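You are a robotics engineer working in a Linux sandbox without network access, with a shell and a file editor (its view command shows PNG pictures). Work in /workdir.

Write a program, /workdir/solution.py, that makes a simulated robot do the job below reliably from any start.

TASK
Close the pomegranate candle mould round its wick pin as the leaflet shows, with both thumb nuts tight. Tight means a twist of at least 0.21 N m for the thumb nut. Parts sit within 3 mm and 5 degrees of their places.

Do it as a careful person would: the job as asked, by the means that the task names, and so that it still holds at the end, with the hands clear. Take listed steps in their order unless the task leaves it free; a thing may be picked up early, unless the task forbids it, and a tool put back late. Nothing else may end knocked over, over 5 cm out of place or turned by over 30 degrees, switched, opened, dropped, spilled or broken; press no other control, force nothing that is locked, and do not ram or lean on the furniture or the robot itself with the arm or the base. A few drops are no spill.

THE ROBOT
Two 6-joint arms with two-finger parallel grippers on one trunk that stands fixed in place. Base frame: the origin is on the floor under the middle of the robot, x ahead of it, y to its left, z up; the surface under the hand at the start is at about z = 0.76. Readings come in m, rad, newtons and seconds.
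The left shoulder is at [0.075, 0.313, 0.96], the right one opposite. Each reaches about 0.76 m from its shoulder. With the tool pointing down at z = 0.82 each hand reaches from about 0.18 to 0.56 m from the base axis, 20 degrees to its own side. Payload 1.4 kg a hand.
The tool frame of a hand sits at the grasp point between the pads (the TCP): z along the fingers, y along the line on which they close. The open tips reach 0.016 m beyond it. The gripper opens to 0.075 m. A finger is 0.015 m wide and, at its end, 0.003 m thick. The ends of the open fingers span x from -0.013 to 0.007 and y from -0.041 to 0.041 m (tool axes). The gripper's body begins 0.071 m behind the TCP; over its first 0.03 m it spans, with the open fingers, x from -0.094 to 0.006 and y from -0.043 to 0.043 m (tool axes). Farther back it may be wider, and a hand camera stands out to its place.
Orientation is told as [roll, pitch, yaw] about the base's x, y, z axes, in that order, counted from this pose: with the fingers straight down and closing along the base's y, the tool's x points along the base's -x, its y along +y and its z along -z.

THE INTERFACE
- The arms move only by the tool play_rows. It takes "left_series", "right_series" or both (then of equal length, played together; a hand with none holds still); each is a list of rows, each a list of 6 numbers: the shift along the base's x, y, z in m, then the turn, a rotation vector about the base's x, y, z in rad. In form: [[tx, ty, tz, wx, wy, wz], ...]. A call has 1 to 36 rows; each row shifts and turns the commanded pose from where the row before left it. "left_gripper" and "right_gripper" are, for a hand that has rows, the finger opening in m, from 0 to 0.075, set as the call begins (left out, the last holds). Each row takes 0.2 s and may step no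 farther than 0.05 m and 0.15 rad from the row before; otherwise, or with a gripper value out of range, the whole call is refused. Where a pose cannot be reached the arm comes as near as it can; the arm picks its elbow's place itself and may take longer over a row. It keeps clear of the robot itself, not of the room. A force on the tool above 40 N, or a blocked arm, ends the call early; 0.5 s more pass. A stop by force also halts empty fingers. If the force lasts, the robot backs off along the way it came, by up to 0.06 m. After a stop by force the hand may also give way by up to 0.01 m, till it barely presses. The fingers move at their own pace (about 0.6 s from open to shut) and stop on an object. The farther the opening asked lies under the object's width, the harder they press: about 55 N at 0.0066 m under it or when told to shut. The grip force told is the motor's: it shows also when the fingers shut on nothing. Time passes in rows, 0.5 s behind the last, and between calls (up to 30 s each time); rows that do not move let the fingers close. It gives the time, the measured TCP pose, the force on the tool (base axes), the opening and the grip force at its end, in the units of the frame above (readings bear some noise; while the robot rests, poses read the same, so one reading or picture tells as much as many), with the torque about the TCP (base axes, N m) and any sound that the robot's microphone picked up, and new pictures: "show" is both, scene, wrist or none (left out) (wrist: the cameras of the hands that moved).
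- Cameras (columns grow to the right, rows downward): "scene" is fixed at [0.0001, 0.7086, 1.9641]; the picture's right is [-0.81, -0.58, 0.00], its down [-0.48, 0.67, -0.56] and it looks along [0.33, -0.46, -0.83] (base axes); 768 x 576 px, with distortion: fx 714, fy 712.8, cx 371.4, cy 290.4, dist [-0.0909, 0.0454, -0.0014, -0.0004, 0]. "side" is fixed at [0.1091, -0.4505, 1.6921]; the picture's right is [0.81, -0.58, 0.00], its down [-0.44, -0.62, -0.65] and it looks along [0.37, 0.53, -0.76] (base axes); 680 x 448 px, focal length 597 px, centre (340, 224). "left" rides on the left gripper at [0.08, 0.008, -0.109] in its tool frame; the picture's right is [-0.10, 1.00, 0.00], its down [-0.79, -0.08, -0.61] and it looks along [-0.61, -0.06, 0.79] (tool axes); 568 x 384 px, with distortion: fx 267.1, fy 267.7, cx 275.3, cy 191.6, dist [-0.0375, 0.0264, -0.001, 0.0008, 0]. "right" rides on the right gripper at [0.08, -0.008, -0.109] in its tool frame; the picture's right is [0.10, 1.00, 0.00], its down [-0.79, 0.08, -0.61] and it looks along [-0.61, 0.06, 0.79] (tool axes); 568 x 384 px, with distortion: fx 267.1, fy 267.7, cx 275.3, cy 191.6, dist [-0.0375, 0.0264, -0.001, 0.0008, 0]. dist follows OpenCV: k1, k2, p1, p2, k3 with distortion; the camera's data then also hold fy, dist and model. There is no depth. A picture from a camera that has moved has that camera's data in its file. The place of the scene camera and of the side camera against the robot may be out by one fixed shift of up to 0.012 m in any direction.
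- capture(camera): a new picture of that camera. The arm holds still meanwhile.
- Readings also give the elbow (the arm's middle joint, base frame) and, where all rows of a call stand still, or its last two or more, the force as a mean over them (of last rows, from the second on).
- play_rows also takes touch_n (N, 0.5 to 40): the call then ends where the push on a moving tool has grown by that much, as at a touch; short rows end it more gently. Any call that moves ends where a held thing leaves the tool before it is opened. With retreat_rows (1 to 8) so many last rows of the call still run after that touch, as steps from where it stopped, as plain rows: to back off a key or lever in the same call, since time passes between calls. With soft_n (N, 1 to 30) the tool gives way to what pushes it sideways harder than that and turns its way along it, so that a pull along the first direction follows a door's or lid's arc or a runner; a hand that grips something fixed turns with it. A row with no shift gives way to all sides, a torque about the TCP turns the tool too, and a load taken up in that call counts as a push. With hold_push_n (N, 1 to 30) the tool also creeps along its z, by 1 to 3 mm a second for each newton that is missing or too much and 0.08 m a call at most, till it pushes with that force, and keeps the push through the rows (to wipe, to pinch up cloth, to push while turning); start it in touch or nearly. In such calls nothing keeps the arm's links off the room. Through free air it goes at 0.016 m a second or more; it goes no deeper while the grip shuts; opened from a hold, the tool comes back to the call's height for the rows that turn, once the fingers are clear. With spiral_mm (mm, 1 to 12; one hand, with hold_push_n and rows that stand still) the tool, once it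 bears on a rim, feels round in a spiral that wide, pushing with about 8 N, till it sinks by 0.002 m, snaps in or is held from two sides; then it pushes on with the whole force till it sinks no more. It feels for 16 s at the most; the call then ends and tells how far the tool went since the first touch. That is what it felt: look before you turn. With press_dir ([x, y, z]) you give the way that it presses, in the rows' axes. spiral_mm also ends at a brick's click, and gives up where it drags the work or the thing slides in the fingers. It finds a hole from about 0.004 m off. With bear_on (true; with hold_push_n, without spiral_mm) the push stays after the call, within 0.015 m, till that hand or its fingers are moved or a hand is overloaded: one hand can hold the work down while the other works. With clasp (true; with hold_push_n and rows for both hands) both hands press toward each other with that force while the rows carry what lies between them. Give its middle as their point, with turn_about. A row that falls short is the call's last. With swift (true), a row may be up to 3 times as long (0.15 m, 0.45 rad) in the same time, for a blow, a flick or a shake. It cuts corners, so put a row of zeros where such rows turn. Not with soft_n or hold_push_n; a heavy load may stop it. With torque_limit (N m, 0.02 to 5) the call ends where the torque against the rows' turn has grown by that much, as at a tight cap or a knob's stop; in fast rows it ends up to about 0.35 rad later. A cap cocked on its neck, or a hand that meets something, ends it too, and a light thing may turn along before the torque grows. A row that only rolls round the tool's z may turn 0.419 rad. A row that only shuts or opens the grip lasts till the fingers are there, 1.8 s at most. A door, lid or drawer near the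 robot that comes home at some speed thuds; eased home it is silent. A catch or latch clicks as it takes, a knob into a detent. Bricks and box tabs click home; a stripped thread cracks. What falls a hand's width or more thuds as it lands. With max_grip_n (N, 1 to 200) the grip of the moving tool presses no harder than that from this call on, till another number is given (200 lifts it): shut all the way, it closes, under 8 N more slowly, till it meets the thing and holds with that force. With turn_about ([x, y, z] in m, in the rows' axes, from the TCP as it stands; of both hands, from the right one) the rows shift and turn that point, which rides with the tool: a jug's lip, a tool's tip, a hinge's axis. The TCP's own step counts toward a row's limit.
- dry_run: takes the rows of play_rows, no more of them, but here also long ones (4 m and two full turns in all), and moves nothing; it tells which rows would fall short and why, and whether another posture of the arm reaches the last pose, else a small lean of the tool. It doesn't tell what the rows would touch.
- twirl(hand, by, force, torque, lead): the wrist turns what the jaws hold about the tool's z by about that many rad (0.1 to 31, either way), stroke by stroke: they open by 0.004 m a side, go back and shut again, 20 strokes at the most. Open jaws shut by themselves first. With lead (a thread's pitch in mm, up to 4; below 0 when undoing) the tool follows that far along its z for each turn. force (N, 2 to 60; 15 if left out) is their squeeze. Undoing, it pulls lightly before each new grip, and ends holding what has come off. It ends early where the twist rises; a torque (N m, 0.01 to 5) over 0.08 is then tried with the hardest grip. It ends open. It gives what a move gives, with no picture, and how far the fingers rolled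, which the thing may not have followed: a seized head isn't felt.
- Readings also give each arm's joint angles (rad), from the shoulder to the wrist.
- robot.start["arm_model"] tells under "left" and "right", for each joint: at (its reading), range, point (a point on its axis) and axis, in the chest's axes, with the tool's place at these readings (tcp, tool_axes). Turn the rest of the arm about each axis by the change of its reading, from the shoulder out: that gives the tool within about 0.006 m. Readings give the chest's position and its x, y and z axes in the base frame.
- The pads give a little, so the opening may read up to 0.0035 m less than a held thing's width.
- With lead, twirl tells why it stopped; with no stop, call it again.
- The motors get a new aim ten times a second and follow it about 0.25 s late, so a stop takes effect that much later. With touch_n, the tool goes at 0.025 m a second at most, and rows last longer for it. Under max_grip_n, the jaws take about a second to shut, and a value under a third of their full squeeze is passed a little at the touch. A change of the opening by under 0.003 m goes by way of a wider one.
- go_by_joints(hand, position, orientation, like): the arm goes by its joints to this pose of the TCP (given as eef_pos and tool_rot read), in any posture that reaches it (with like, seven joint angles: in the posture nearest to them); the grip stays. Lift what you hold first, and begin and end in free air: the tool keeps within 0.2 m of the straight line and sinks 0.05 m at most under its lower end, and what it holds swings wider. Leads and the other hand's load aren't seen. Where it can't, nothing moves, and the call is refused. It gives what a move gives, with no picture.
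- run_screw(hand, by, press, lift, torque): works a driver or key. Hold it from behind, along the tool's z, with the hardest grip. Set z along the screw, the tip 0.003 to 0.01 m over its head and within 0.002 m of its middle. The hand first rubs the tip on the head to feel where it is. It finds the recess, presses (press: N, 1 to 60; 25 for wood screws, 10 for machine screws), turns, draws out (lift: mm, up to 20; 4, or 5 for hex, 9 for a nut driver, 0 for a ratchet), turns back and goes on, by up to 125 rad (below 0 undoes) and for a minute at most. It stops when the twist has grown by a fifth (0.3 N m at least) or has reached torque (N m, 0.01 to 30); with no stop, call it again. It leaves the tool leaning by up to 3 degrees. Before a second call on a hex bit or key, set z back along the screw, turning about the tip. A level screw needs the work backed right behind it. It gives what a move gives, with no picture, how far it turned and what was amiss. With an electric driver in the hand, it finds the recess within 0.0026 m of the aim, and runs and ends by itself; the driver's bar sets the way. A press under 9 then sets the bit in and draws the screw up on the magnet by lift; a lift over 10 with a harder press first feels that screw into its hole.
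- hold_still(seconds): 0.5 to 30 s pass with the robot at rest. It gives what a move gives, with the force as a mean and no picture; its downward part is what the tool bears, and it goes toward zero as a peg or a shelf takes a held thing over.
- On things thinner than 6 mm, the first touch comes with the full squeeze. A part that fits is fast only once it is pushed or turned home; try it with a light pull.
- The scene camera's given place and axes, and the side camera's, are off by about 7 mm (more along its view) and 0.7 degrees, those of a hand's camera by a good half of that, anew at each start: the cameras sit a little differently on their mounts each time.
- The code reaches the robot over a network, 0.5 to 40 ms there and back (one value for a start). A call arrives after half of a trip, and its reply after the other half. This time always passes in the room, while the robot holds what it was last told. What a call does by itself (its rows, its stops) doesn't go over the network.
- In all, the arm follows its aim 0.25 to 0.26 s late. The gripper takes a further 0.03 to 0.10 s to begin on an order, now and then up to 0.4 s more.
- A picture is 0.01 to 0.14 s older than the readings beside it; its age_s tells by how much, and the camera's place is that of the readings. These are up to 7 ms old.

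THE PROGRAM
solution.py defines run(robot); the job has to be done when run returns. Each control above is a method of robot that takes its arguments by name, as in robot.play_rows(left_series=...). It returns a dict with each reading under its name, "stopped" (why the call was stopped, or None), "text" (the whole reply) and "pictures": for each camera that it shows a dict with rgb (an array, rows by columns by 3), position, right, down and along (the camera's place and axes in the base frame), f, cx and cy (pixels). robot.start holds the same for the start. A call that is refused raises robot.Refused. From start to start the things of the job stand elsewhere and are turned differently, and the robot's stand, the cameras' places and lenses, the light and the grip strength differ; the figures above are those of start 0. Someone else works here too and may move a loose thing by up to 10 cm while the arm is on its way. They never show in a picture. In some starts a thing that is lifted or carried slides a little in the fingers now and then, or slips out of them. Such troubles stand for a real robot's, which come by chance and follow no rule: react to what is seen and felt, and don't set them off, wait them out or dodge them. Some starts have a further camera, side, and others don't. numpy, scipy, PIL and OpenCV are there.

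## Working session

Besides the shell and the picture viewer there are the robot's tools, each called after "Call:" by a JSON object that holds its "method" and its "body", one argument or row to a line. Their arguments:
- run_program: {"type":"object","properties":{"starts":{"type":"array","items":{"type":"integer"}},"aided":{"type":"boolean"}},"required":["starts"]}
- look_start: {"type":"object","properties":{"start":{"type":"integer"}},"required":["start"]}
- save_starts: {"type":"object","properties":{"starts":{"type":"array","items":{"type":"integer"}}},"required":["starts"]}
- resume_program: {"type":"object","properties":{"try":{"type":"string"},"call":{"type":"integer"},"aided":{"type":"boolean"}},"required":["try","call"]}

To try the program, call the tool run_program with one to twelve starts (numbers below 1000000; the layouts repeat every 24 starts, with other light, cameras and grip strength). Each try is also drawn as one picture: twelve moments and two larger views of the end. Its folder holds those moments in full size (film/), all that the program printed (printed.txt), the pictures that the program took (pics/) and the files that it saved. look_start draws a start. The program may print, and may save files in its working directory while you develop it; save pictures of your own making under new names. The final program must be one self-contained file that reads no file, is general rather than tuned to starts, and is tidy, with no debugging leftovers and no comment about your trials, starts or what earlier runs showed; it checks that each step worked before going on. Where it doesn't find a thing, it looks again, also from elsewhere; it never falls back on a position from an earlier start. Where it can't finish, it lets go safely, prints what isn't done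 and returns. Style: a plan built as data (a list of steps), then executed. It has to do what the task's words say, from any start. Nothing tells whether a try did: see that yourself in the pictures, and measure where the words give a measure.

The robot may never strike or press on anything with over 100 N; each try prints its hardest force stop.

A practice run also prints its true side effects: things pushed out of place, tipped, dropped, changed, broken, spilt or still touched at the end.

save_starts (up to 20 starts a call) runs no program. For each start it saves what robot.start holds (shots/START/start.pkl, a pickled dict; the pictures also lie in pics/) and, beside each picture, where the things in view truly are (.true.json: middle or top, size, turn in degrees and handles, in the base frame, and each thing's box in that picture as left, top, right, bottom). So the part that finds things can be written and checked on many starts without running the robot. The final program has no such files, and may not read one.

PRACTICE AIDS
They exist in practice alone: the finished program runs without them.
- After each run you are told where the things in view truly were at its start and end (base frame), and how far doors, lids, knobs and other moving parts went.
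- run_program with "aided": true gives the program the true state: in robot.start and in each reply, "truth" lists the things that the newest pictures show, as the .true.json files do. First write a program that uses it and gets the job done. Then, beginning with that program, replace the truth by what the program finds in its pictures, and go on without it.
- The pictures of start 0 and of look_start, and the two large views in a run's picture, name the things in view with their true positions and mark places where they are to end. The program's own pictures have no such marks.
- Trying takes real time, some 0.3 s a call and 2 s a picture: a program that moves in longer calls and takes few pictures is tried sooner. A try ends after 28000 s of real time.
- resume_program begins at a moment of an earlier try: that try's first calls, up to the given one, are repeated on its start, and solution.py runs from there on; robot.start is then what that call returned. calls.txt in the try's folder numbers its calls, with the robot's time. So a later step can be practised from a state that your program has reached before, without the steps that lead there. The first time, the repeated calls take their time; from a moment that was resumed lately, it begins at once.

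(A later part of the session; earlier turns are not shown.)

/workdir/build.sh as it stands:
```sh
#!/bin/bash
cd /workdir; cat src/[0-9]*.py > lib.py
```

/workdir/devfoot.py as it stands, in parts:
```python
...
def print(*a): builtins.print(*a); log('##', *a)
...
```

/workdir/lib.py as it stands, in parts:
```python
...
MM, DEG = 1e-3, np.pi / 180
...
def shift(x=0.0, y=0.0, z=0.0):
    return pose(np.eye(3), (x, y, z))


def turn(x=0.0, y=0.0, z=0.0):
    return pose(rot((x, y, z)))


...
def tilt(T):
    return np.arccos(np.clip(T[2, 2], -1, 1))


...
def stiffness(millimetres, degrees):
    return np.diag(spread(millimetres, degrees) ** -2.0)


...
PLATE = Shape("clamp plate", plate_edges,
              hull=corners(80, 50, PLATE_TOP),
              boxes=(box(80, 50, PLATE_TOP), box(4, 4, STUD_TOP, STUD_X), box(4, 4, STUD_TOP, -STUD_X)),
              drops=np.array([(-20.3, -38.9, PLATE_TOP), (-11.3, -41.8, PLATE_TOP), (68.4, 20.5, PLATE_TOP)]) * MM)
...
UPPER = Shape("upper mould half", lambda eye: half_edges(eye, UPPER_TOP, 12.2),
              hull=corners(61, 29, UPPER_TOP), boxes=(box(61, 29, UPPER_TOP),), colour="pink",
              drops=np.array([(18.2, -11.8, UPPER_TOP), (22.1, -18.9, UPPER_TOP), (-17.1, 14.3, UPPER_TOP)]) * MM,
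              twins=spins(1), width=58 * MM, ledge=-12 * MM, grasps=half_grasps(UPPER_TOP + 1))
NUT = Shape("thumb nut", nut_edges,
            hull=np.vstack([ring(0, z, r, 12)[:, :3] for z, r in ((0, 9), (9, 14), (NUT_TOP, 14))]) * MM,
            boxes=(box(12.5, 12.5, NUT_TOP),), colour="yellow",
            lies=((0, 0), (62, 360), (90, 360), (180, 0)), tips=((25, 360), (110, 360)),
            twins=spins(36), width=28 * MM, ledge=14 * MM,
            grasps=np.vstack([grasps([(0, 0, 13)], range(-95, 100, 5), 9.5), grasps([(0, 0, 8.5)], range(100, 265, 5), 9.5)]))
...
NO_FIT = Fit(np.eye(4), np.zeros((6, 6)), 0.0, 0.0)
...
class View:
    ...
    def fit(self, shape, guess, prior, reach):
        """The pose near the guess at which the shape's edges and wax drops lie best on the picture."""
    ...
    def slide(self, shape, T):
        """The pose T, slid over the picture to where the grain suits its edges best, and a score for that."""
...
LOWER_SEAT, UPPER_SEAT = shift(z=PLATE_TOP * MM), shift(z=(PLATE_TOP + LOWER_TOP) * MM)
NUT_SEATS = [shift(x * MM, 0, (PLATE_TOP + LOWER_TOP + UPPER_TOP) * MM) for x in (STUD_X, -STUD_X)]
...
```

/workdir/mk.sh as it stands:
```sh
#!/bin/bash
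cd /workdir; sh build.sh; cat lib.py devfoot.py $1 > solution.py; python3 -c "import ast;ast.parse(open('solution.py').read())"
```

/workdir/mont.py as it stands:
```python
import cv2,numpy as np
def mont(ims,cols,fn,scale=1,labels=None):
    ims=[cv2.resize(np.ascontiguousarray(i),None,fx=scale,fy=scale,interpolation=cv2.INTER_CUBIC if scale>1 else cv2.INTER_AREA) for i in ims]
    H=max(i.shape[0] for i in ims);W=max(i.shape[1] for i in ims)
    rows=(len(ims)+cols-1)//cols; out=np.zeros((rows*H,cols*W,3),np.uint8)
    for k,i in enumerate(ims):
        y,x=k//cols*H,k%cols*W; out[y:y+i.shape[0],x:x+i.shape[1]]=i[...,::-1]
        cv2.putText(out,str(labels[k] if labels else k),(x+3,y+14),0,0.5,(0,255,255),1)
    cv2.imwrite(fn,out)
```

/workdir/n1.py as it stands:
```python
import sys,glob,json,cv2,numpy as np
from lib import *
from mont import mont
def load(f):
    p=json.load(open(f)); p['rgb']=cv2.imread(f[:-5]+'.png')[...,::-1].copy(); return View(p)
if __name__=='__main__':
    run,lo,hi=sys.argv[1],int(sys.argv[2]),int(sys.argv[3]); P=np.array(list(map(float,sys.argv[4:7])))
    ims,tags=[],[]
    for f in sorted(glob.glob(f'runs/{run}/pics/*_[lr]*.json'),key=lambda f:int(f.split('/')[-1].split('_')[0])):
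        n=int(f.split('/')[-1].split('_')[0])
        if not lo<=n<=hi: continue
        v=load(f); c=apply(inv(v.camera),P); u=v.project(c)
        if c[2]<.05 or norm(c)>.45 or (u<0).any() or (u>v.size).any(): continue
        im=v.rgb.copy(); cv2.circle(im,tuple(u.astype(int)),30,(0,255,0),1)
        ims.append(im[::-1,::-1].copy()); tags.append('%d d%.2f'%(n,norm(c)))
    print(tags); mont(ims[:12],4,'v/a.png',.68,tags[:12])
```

View /workdir/runs/039_start286/film.png

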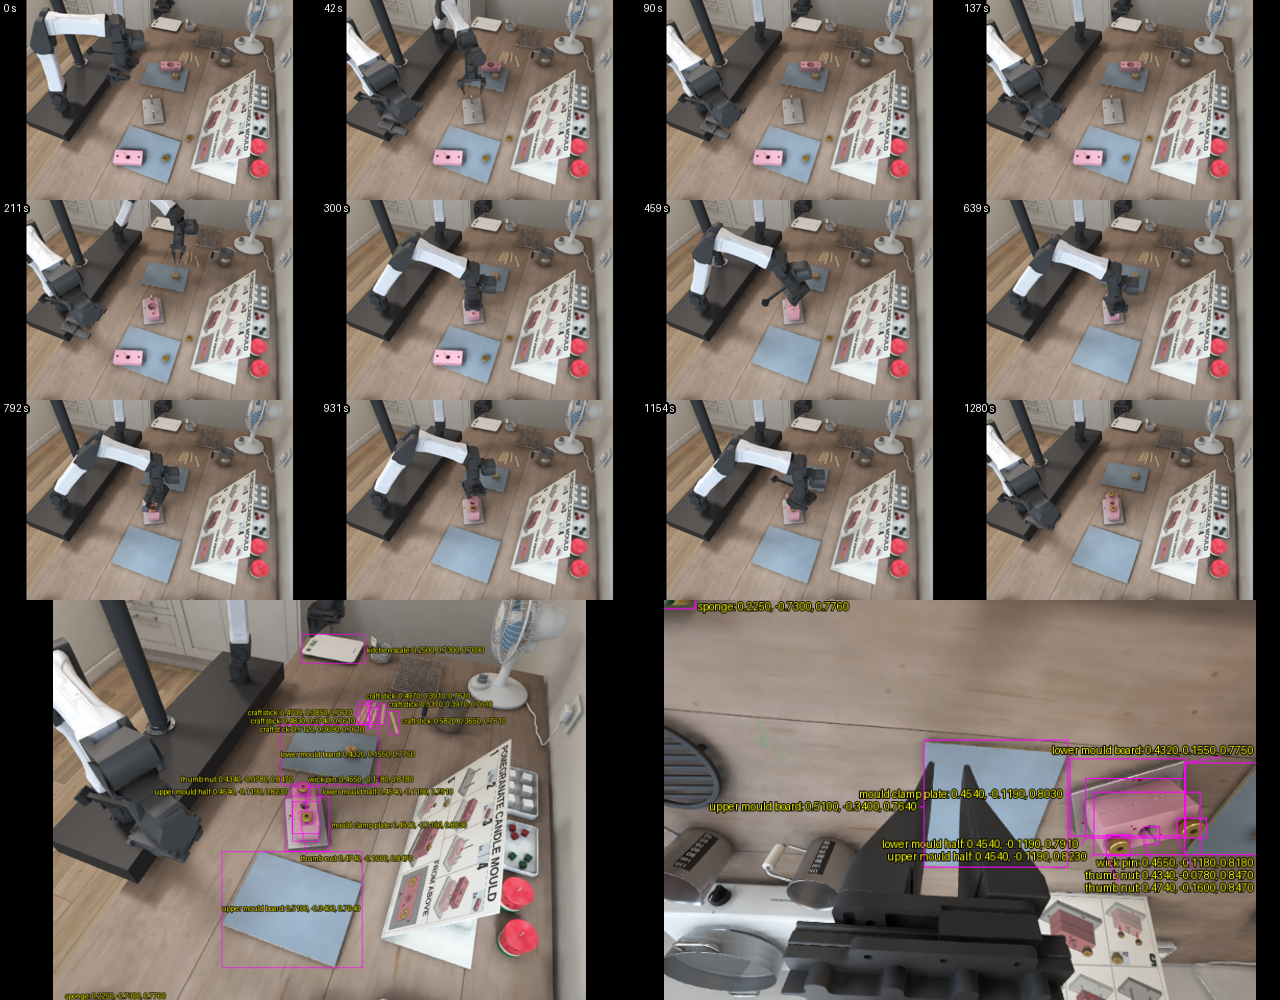

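```bash
cd /workdir && python3 - <<'E'
import cv2
from mont import mont
it=[(286,n) for n in (304,307,313,317)]+[(280,n) for n in (333,336,341,358,362,365,368,371,374,377,381,384)]
mont([cv2.imread(f'runs/039_start{s}/pics/{n}_right.png')[::-1,::-1,::-1].copy() for s,n in it],4,'v/a.png',.66,[f'{s}:{n}' for s,n in it])
E
```

```text
(no output)
```

View /workdir/v/a.png

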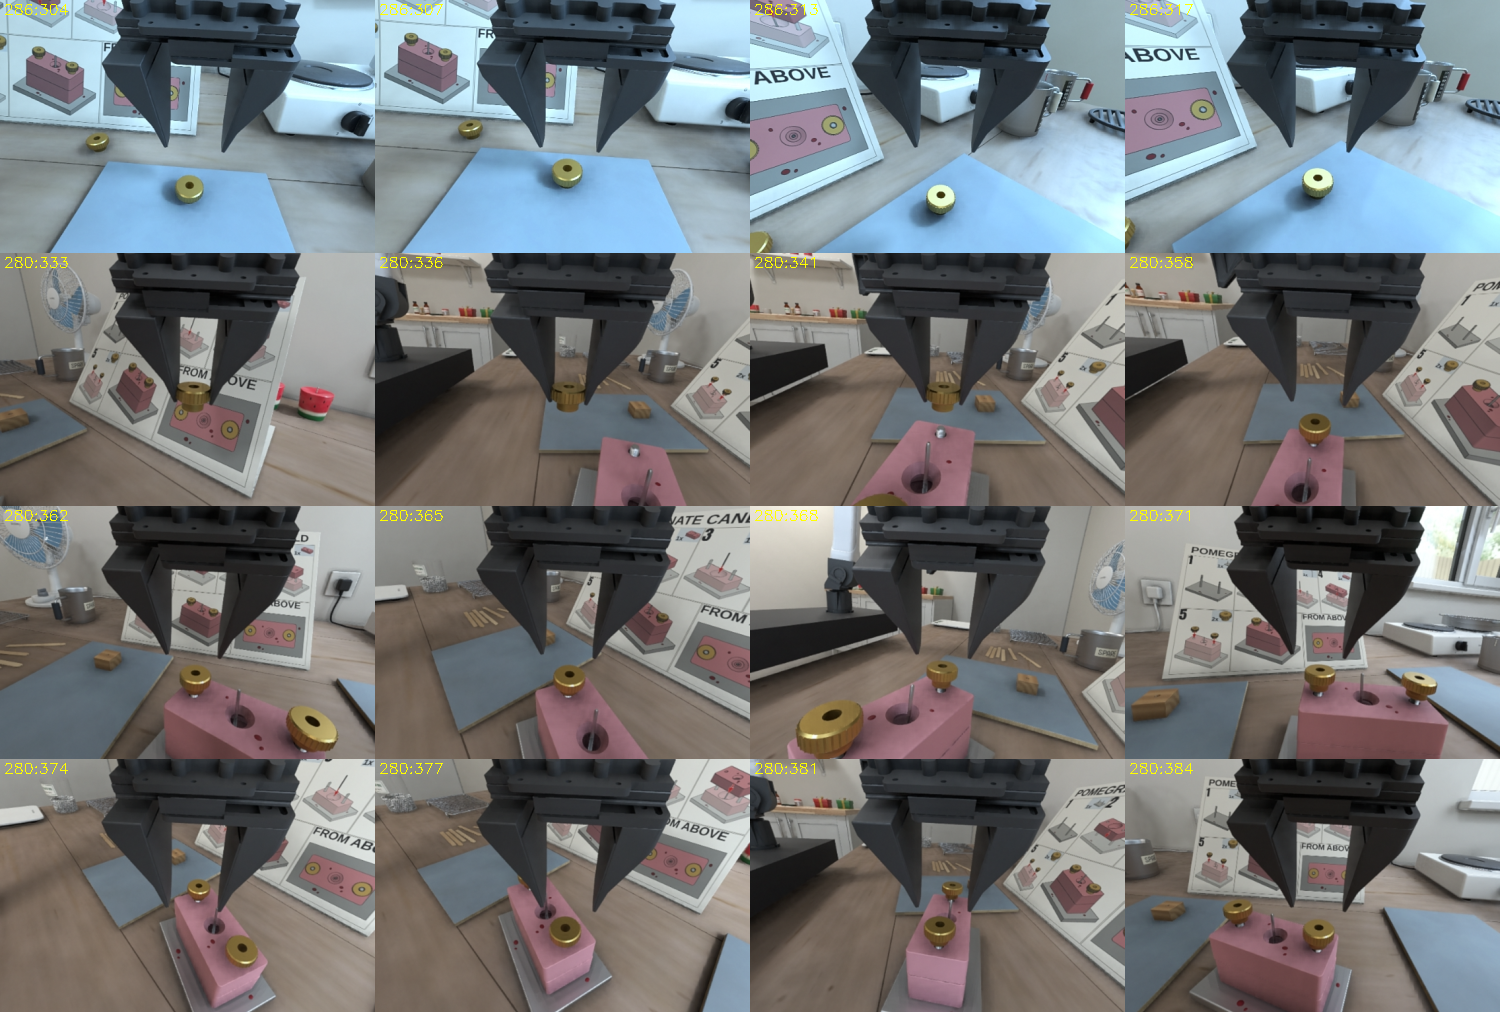

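```bash
cd /workdir && cat src/50_belief.py && cat > r2.py <<'E'
from n1 import *
import sys
np.set_printoptions(precision=1,suppress=True,linewidth=200)
run=sys.argv[1]
P=shift(.4445,.031,.76)@turn(z=-108*DEG)
for n in sys.argv[2:]:
    v=load(f'runs/{run}/pics/{n}_right.json')
    out=[]
    for name,sh,T in [('plate',PLATE,P),('upper',UPPER,P@UPPER_SEAT),('near',NUT,P@NUT_SEATS[0]@shift(z=.006)),('far',NUT,P@NUT_SEATS[1]@shift(z=.006))]:
        best=NO_FIT
        for d in product((-.012,0,.012),repeat=3):
            G=inv(v.camera)@shift(*d)@T
            f=v.fit(sh,v.slide(sh,G)[1],stiffness(10,5),7)
            if f.match: f=v.fit(sh,f.pose,stiffness(10,5),2)
            if f.match*f.seen**.5>best.match*best.seen**.5: best=f
        W=v.camera@best.pose
        out.append('%s m%.2f s%.2f %s t%.1f'%(name,best.match,best.seen,(W[:3,3]-T[:3,3])/MM,tilt(W)/DEG))
    print(n,' | '.join(out))
E
python3 r2.py 039_start280 315 358 362 365 368 371 374 377 381 384
```

```text
# ---------------------------------------------------------------- what is known

FIT_NOISE = np.diag(spread(0.2, 0.15) ** 2)


class Thing:
    """A part. Its place is its pose on the base that it stands on, or in the room; None while it isn't found."""

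    def __init__(self, shape):
        self.shape, self.name = shape, shape.name
        self.base = self.place = self.last_at = None

    @property
    def pose(self):
        if self.base is None:
            return self.place
        return None if self.base.pose is None else self.base.pose @ self.place

    def nudge(self, step):
        if self.place is not None:
            self.place = nudged(self.place, step)

    def lose(self, point):
        self.base, self.place, self.last_at = None, None, point


class Belief:
    """A Kalman filter over the arms' hidden errors and the things' places."""

    def __init__(self):
        self.slots, self.cov = {}, np.zeros((0, 0))

    def reset(self, owner, doubt):
        if owner not in self.slots:
            self.slots[owner] = len(self.cov) + np.arange(len(doubt))
            self.cov = np.pad(self.cov, (0, len(doubt)))
        slot = self.slots[owner]
        self.cov[slot], self.cov[:, slot] = 0, 0
        self.loosen(owner, doubt)

    def loosen(self, owner, doubt):
        self.cov[self.slots[owner], self.slots[owner]] += np.square(doubt)

    def put(self, thing, place, doubt, base=None):
        thing.base, thing.place = base, place
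        self.reset(thing, doubt)

    def forget_posture(self, arm):
        """The part of an arm's error that goes with its posture fades as it moves on."""
        kept = np.exp(-norm(arm.joints - arm.seen_from))
        slot = self.slots[arm][-6:]
        self.cov[slot] *= kept
        self.cov[:, slot] *= kept
        self.cov[slot, slot] += (1 - kept ** 2) * WANDER ** 2
        arm.errors[-6:] *= kept
        arm.seen_from = arm.joints

    def expect(self, arm, thing):
        """The thing's pose in the hand's camera, how that changes with the state, and its covariance."""
        def in_camera(errors):
            return inv(arm.fingers(None, errors) @ arm.lens) @ thing.pose
        T, H = in_camera(arm.errors), np.zeros((6, len(self.cov)))
        for column, step in zip(self.slots[arm], 1e-5 * np.eye(len(arm.errors))):
            H[:, column] = step_between(T, in_camera(arm.errors + step)) / 1e-5
        H[:, self.slots[thing]] = np.eye(6)
        if thing.base:
            H[:, self.slots[thing.base]] = adjoint(inv(thing.place))
        return T, H, H @ self.cov @ H.T

    def surprise(self, arm, thing, fit):
        """How many standard deviations the fit lies from what was expected."""
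        T, _, cov = self.expect(arm, thing)
        miss = step_between(fit.pose, T)
        return np.sqrt(abs(miss @ np.linalg.solve(np.eye(6) + fit.info @ (cov + FIT_NOISE), fit.info) @ miss))

    def correct(self, arm, thing, fit):
        info = np.linalg.solve(np.eye(6) + fit.info @ FIT_NOISE, fit.info)
        total = np.zeros(len(self.cov))
        for _ in range(3):
            T, H, cov = self.expect(arm, thing)
            gain = self.cov @ H.T @ np.linalg.solve(np.eye(6) + info @ cov, info)
            step = gain @ (H @ total - step_between(fit.pose, T)) - total
            total += step
            for owner, slot in self.slots.items():
                owner.nudge(step[slot])
        self.cov -= gain @ H @ self.cov
        self.cov = (self.cov + self.cov.T) / 2
315 plate m0.24 s1.00 [32.8 -0.9 20.7] t1.7 | upper m0.65 s1.00 [-2.5 11.5  4.1] t3.6 | near m0.81 s1.00 [-3.2  8.3  1.3] t3.6 | far m0.25 s1.00 [ -1.8 -33.   12.7] t1.7
358 plate m0.41 s0.43 [-14.7  18.  -19.9] t5.0 | upper m0.61 s0.66 [-1.7  7.8  3.3] t2.8 | near m0.27 s0.70 [ 9.8 12.2 22.1] t1.4 | far m0.75 s1.00 [-2.1  6.1  6.2] t4.6
362 plate m0.45 s0.37 [-31.4  28.9  -6.1] t1.6 | upper m0.53 s0.86 [-4.7 12.3 -0.6] t3.9 | near m0.73 s1.00 [-4.1  9.3 -2.9] t4.2 | far m0.76 s1.00 [-4.7  9.1  3.3] t4.1
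365 plate m0.35 s0.45 [ 7.1 -9.3  3.3] t3.0 | upper m0.51 s0.67 [-3.6  9.5  1.5] t4.2 | near m0.19 s0.80 [ 9.1 20.4 19.5] t2.8 | far m0.71 s1.00 [-2.6  6.4  4.8] t4.0
368 plate m0.39 s0.34 [27.3  9.  -4.9] t7.1 | upper m0.55 s0.81 [-0.4  7.4  6.2] t3.5 | near m0.70 s0.96 [-0.5  4.9  3.7] t4.5 | far m0.73 s1.00 [-0.3  4.5  9.7] t4.9
371 plate m0.25 s0.73 [-16.6 -25.4  -7.3] t1.9 | upper m0.60 s1.00 [-5.5 12.3 -4.7] t4.6 | near m0.66 s1.00 [-6.1  9.8 -6.5] t3.7 | far m0.70 s1.00 [-4.8  8.6 -0.7] t4.2
374 plate m0.33 s0.90 [ 4.6 -7.1  7.5] t3.8 | upper m0.49 s1.00 [-2.9 11.  -0. ] t3.8 | near m0.79 s1.00 [-4.4  7.8 -0.9] t5.5 | far m0.74 s1.00 [-3.1  6.8  4.8] t4.0
377 plate m0.31 s0.99 [13.6 12.9 -7.7] t4.6 | upper m0.57 s1.00 [-2.6 11.1  3.3] t3.9 | near m0.78 s1.00 [-3.4  7.6  1.4] t4.7 | far m0.26 s1.00 [-18.6   0.3 -24.1] t5.9
381 plate m0.22 s0.96 [25.3 -2.1 40.8] t3.1 | upper m0.47 s1.00 [-1.3  8.4  8.7] t4.5 | near m0.76 s1.00 [-1.2  5.7  6.2] t4.6 | far m0.74 s1.00 [-0.7  9.9 10.8] t5.7
384 plate m0.24 s0.73 [ -8.4   9.7 -32.8] t3.9 | upper m0.58 s1.00 [-3.3 12.8  3.4] t4.3 | near m0.72 s1.00 [-4.1  9.2  1.8] t4.2 | far m0.71 s1.00 [-3.7  9.3  7.6] t4.3
```

```bash
cd /workdir && cp solution.py final_v9.py && cat > xshort.py <<'E'

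# ---- dev: no tightening
_mp = make_plan
def make_plan(job):
    return [s for s in _mp(job) if not s.what.startswith(('tighten', 'make sure', 'leave the'))]
E
sh mk.sh xshort.py; df -h /workdir | tail -1
```

```text
/dev/vda        252G   17G   65G  21% /
```

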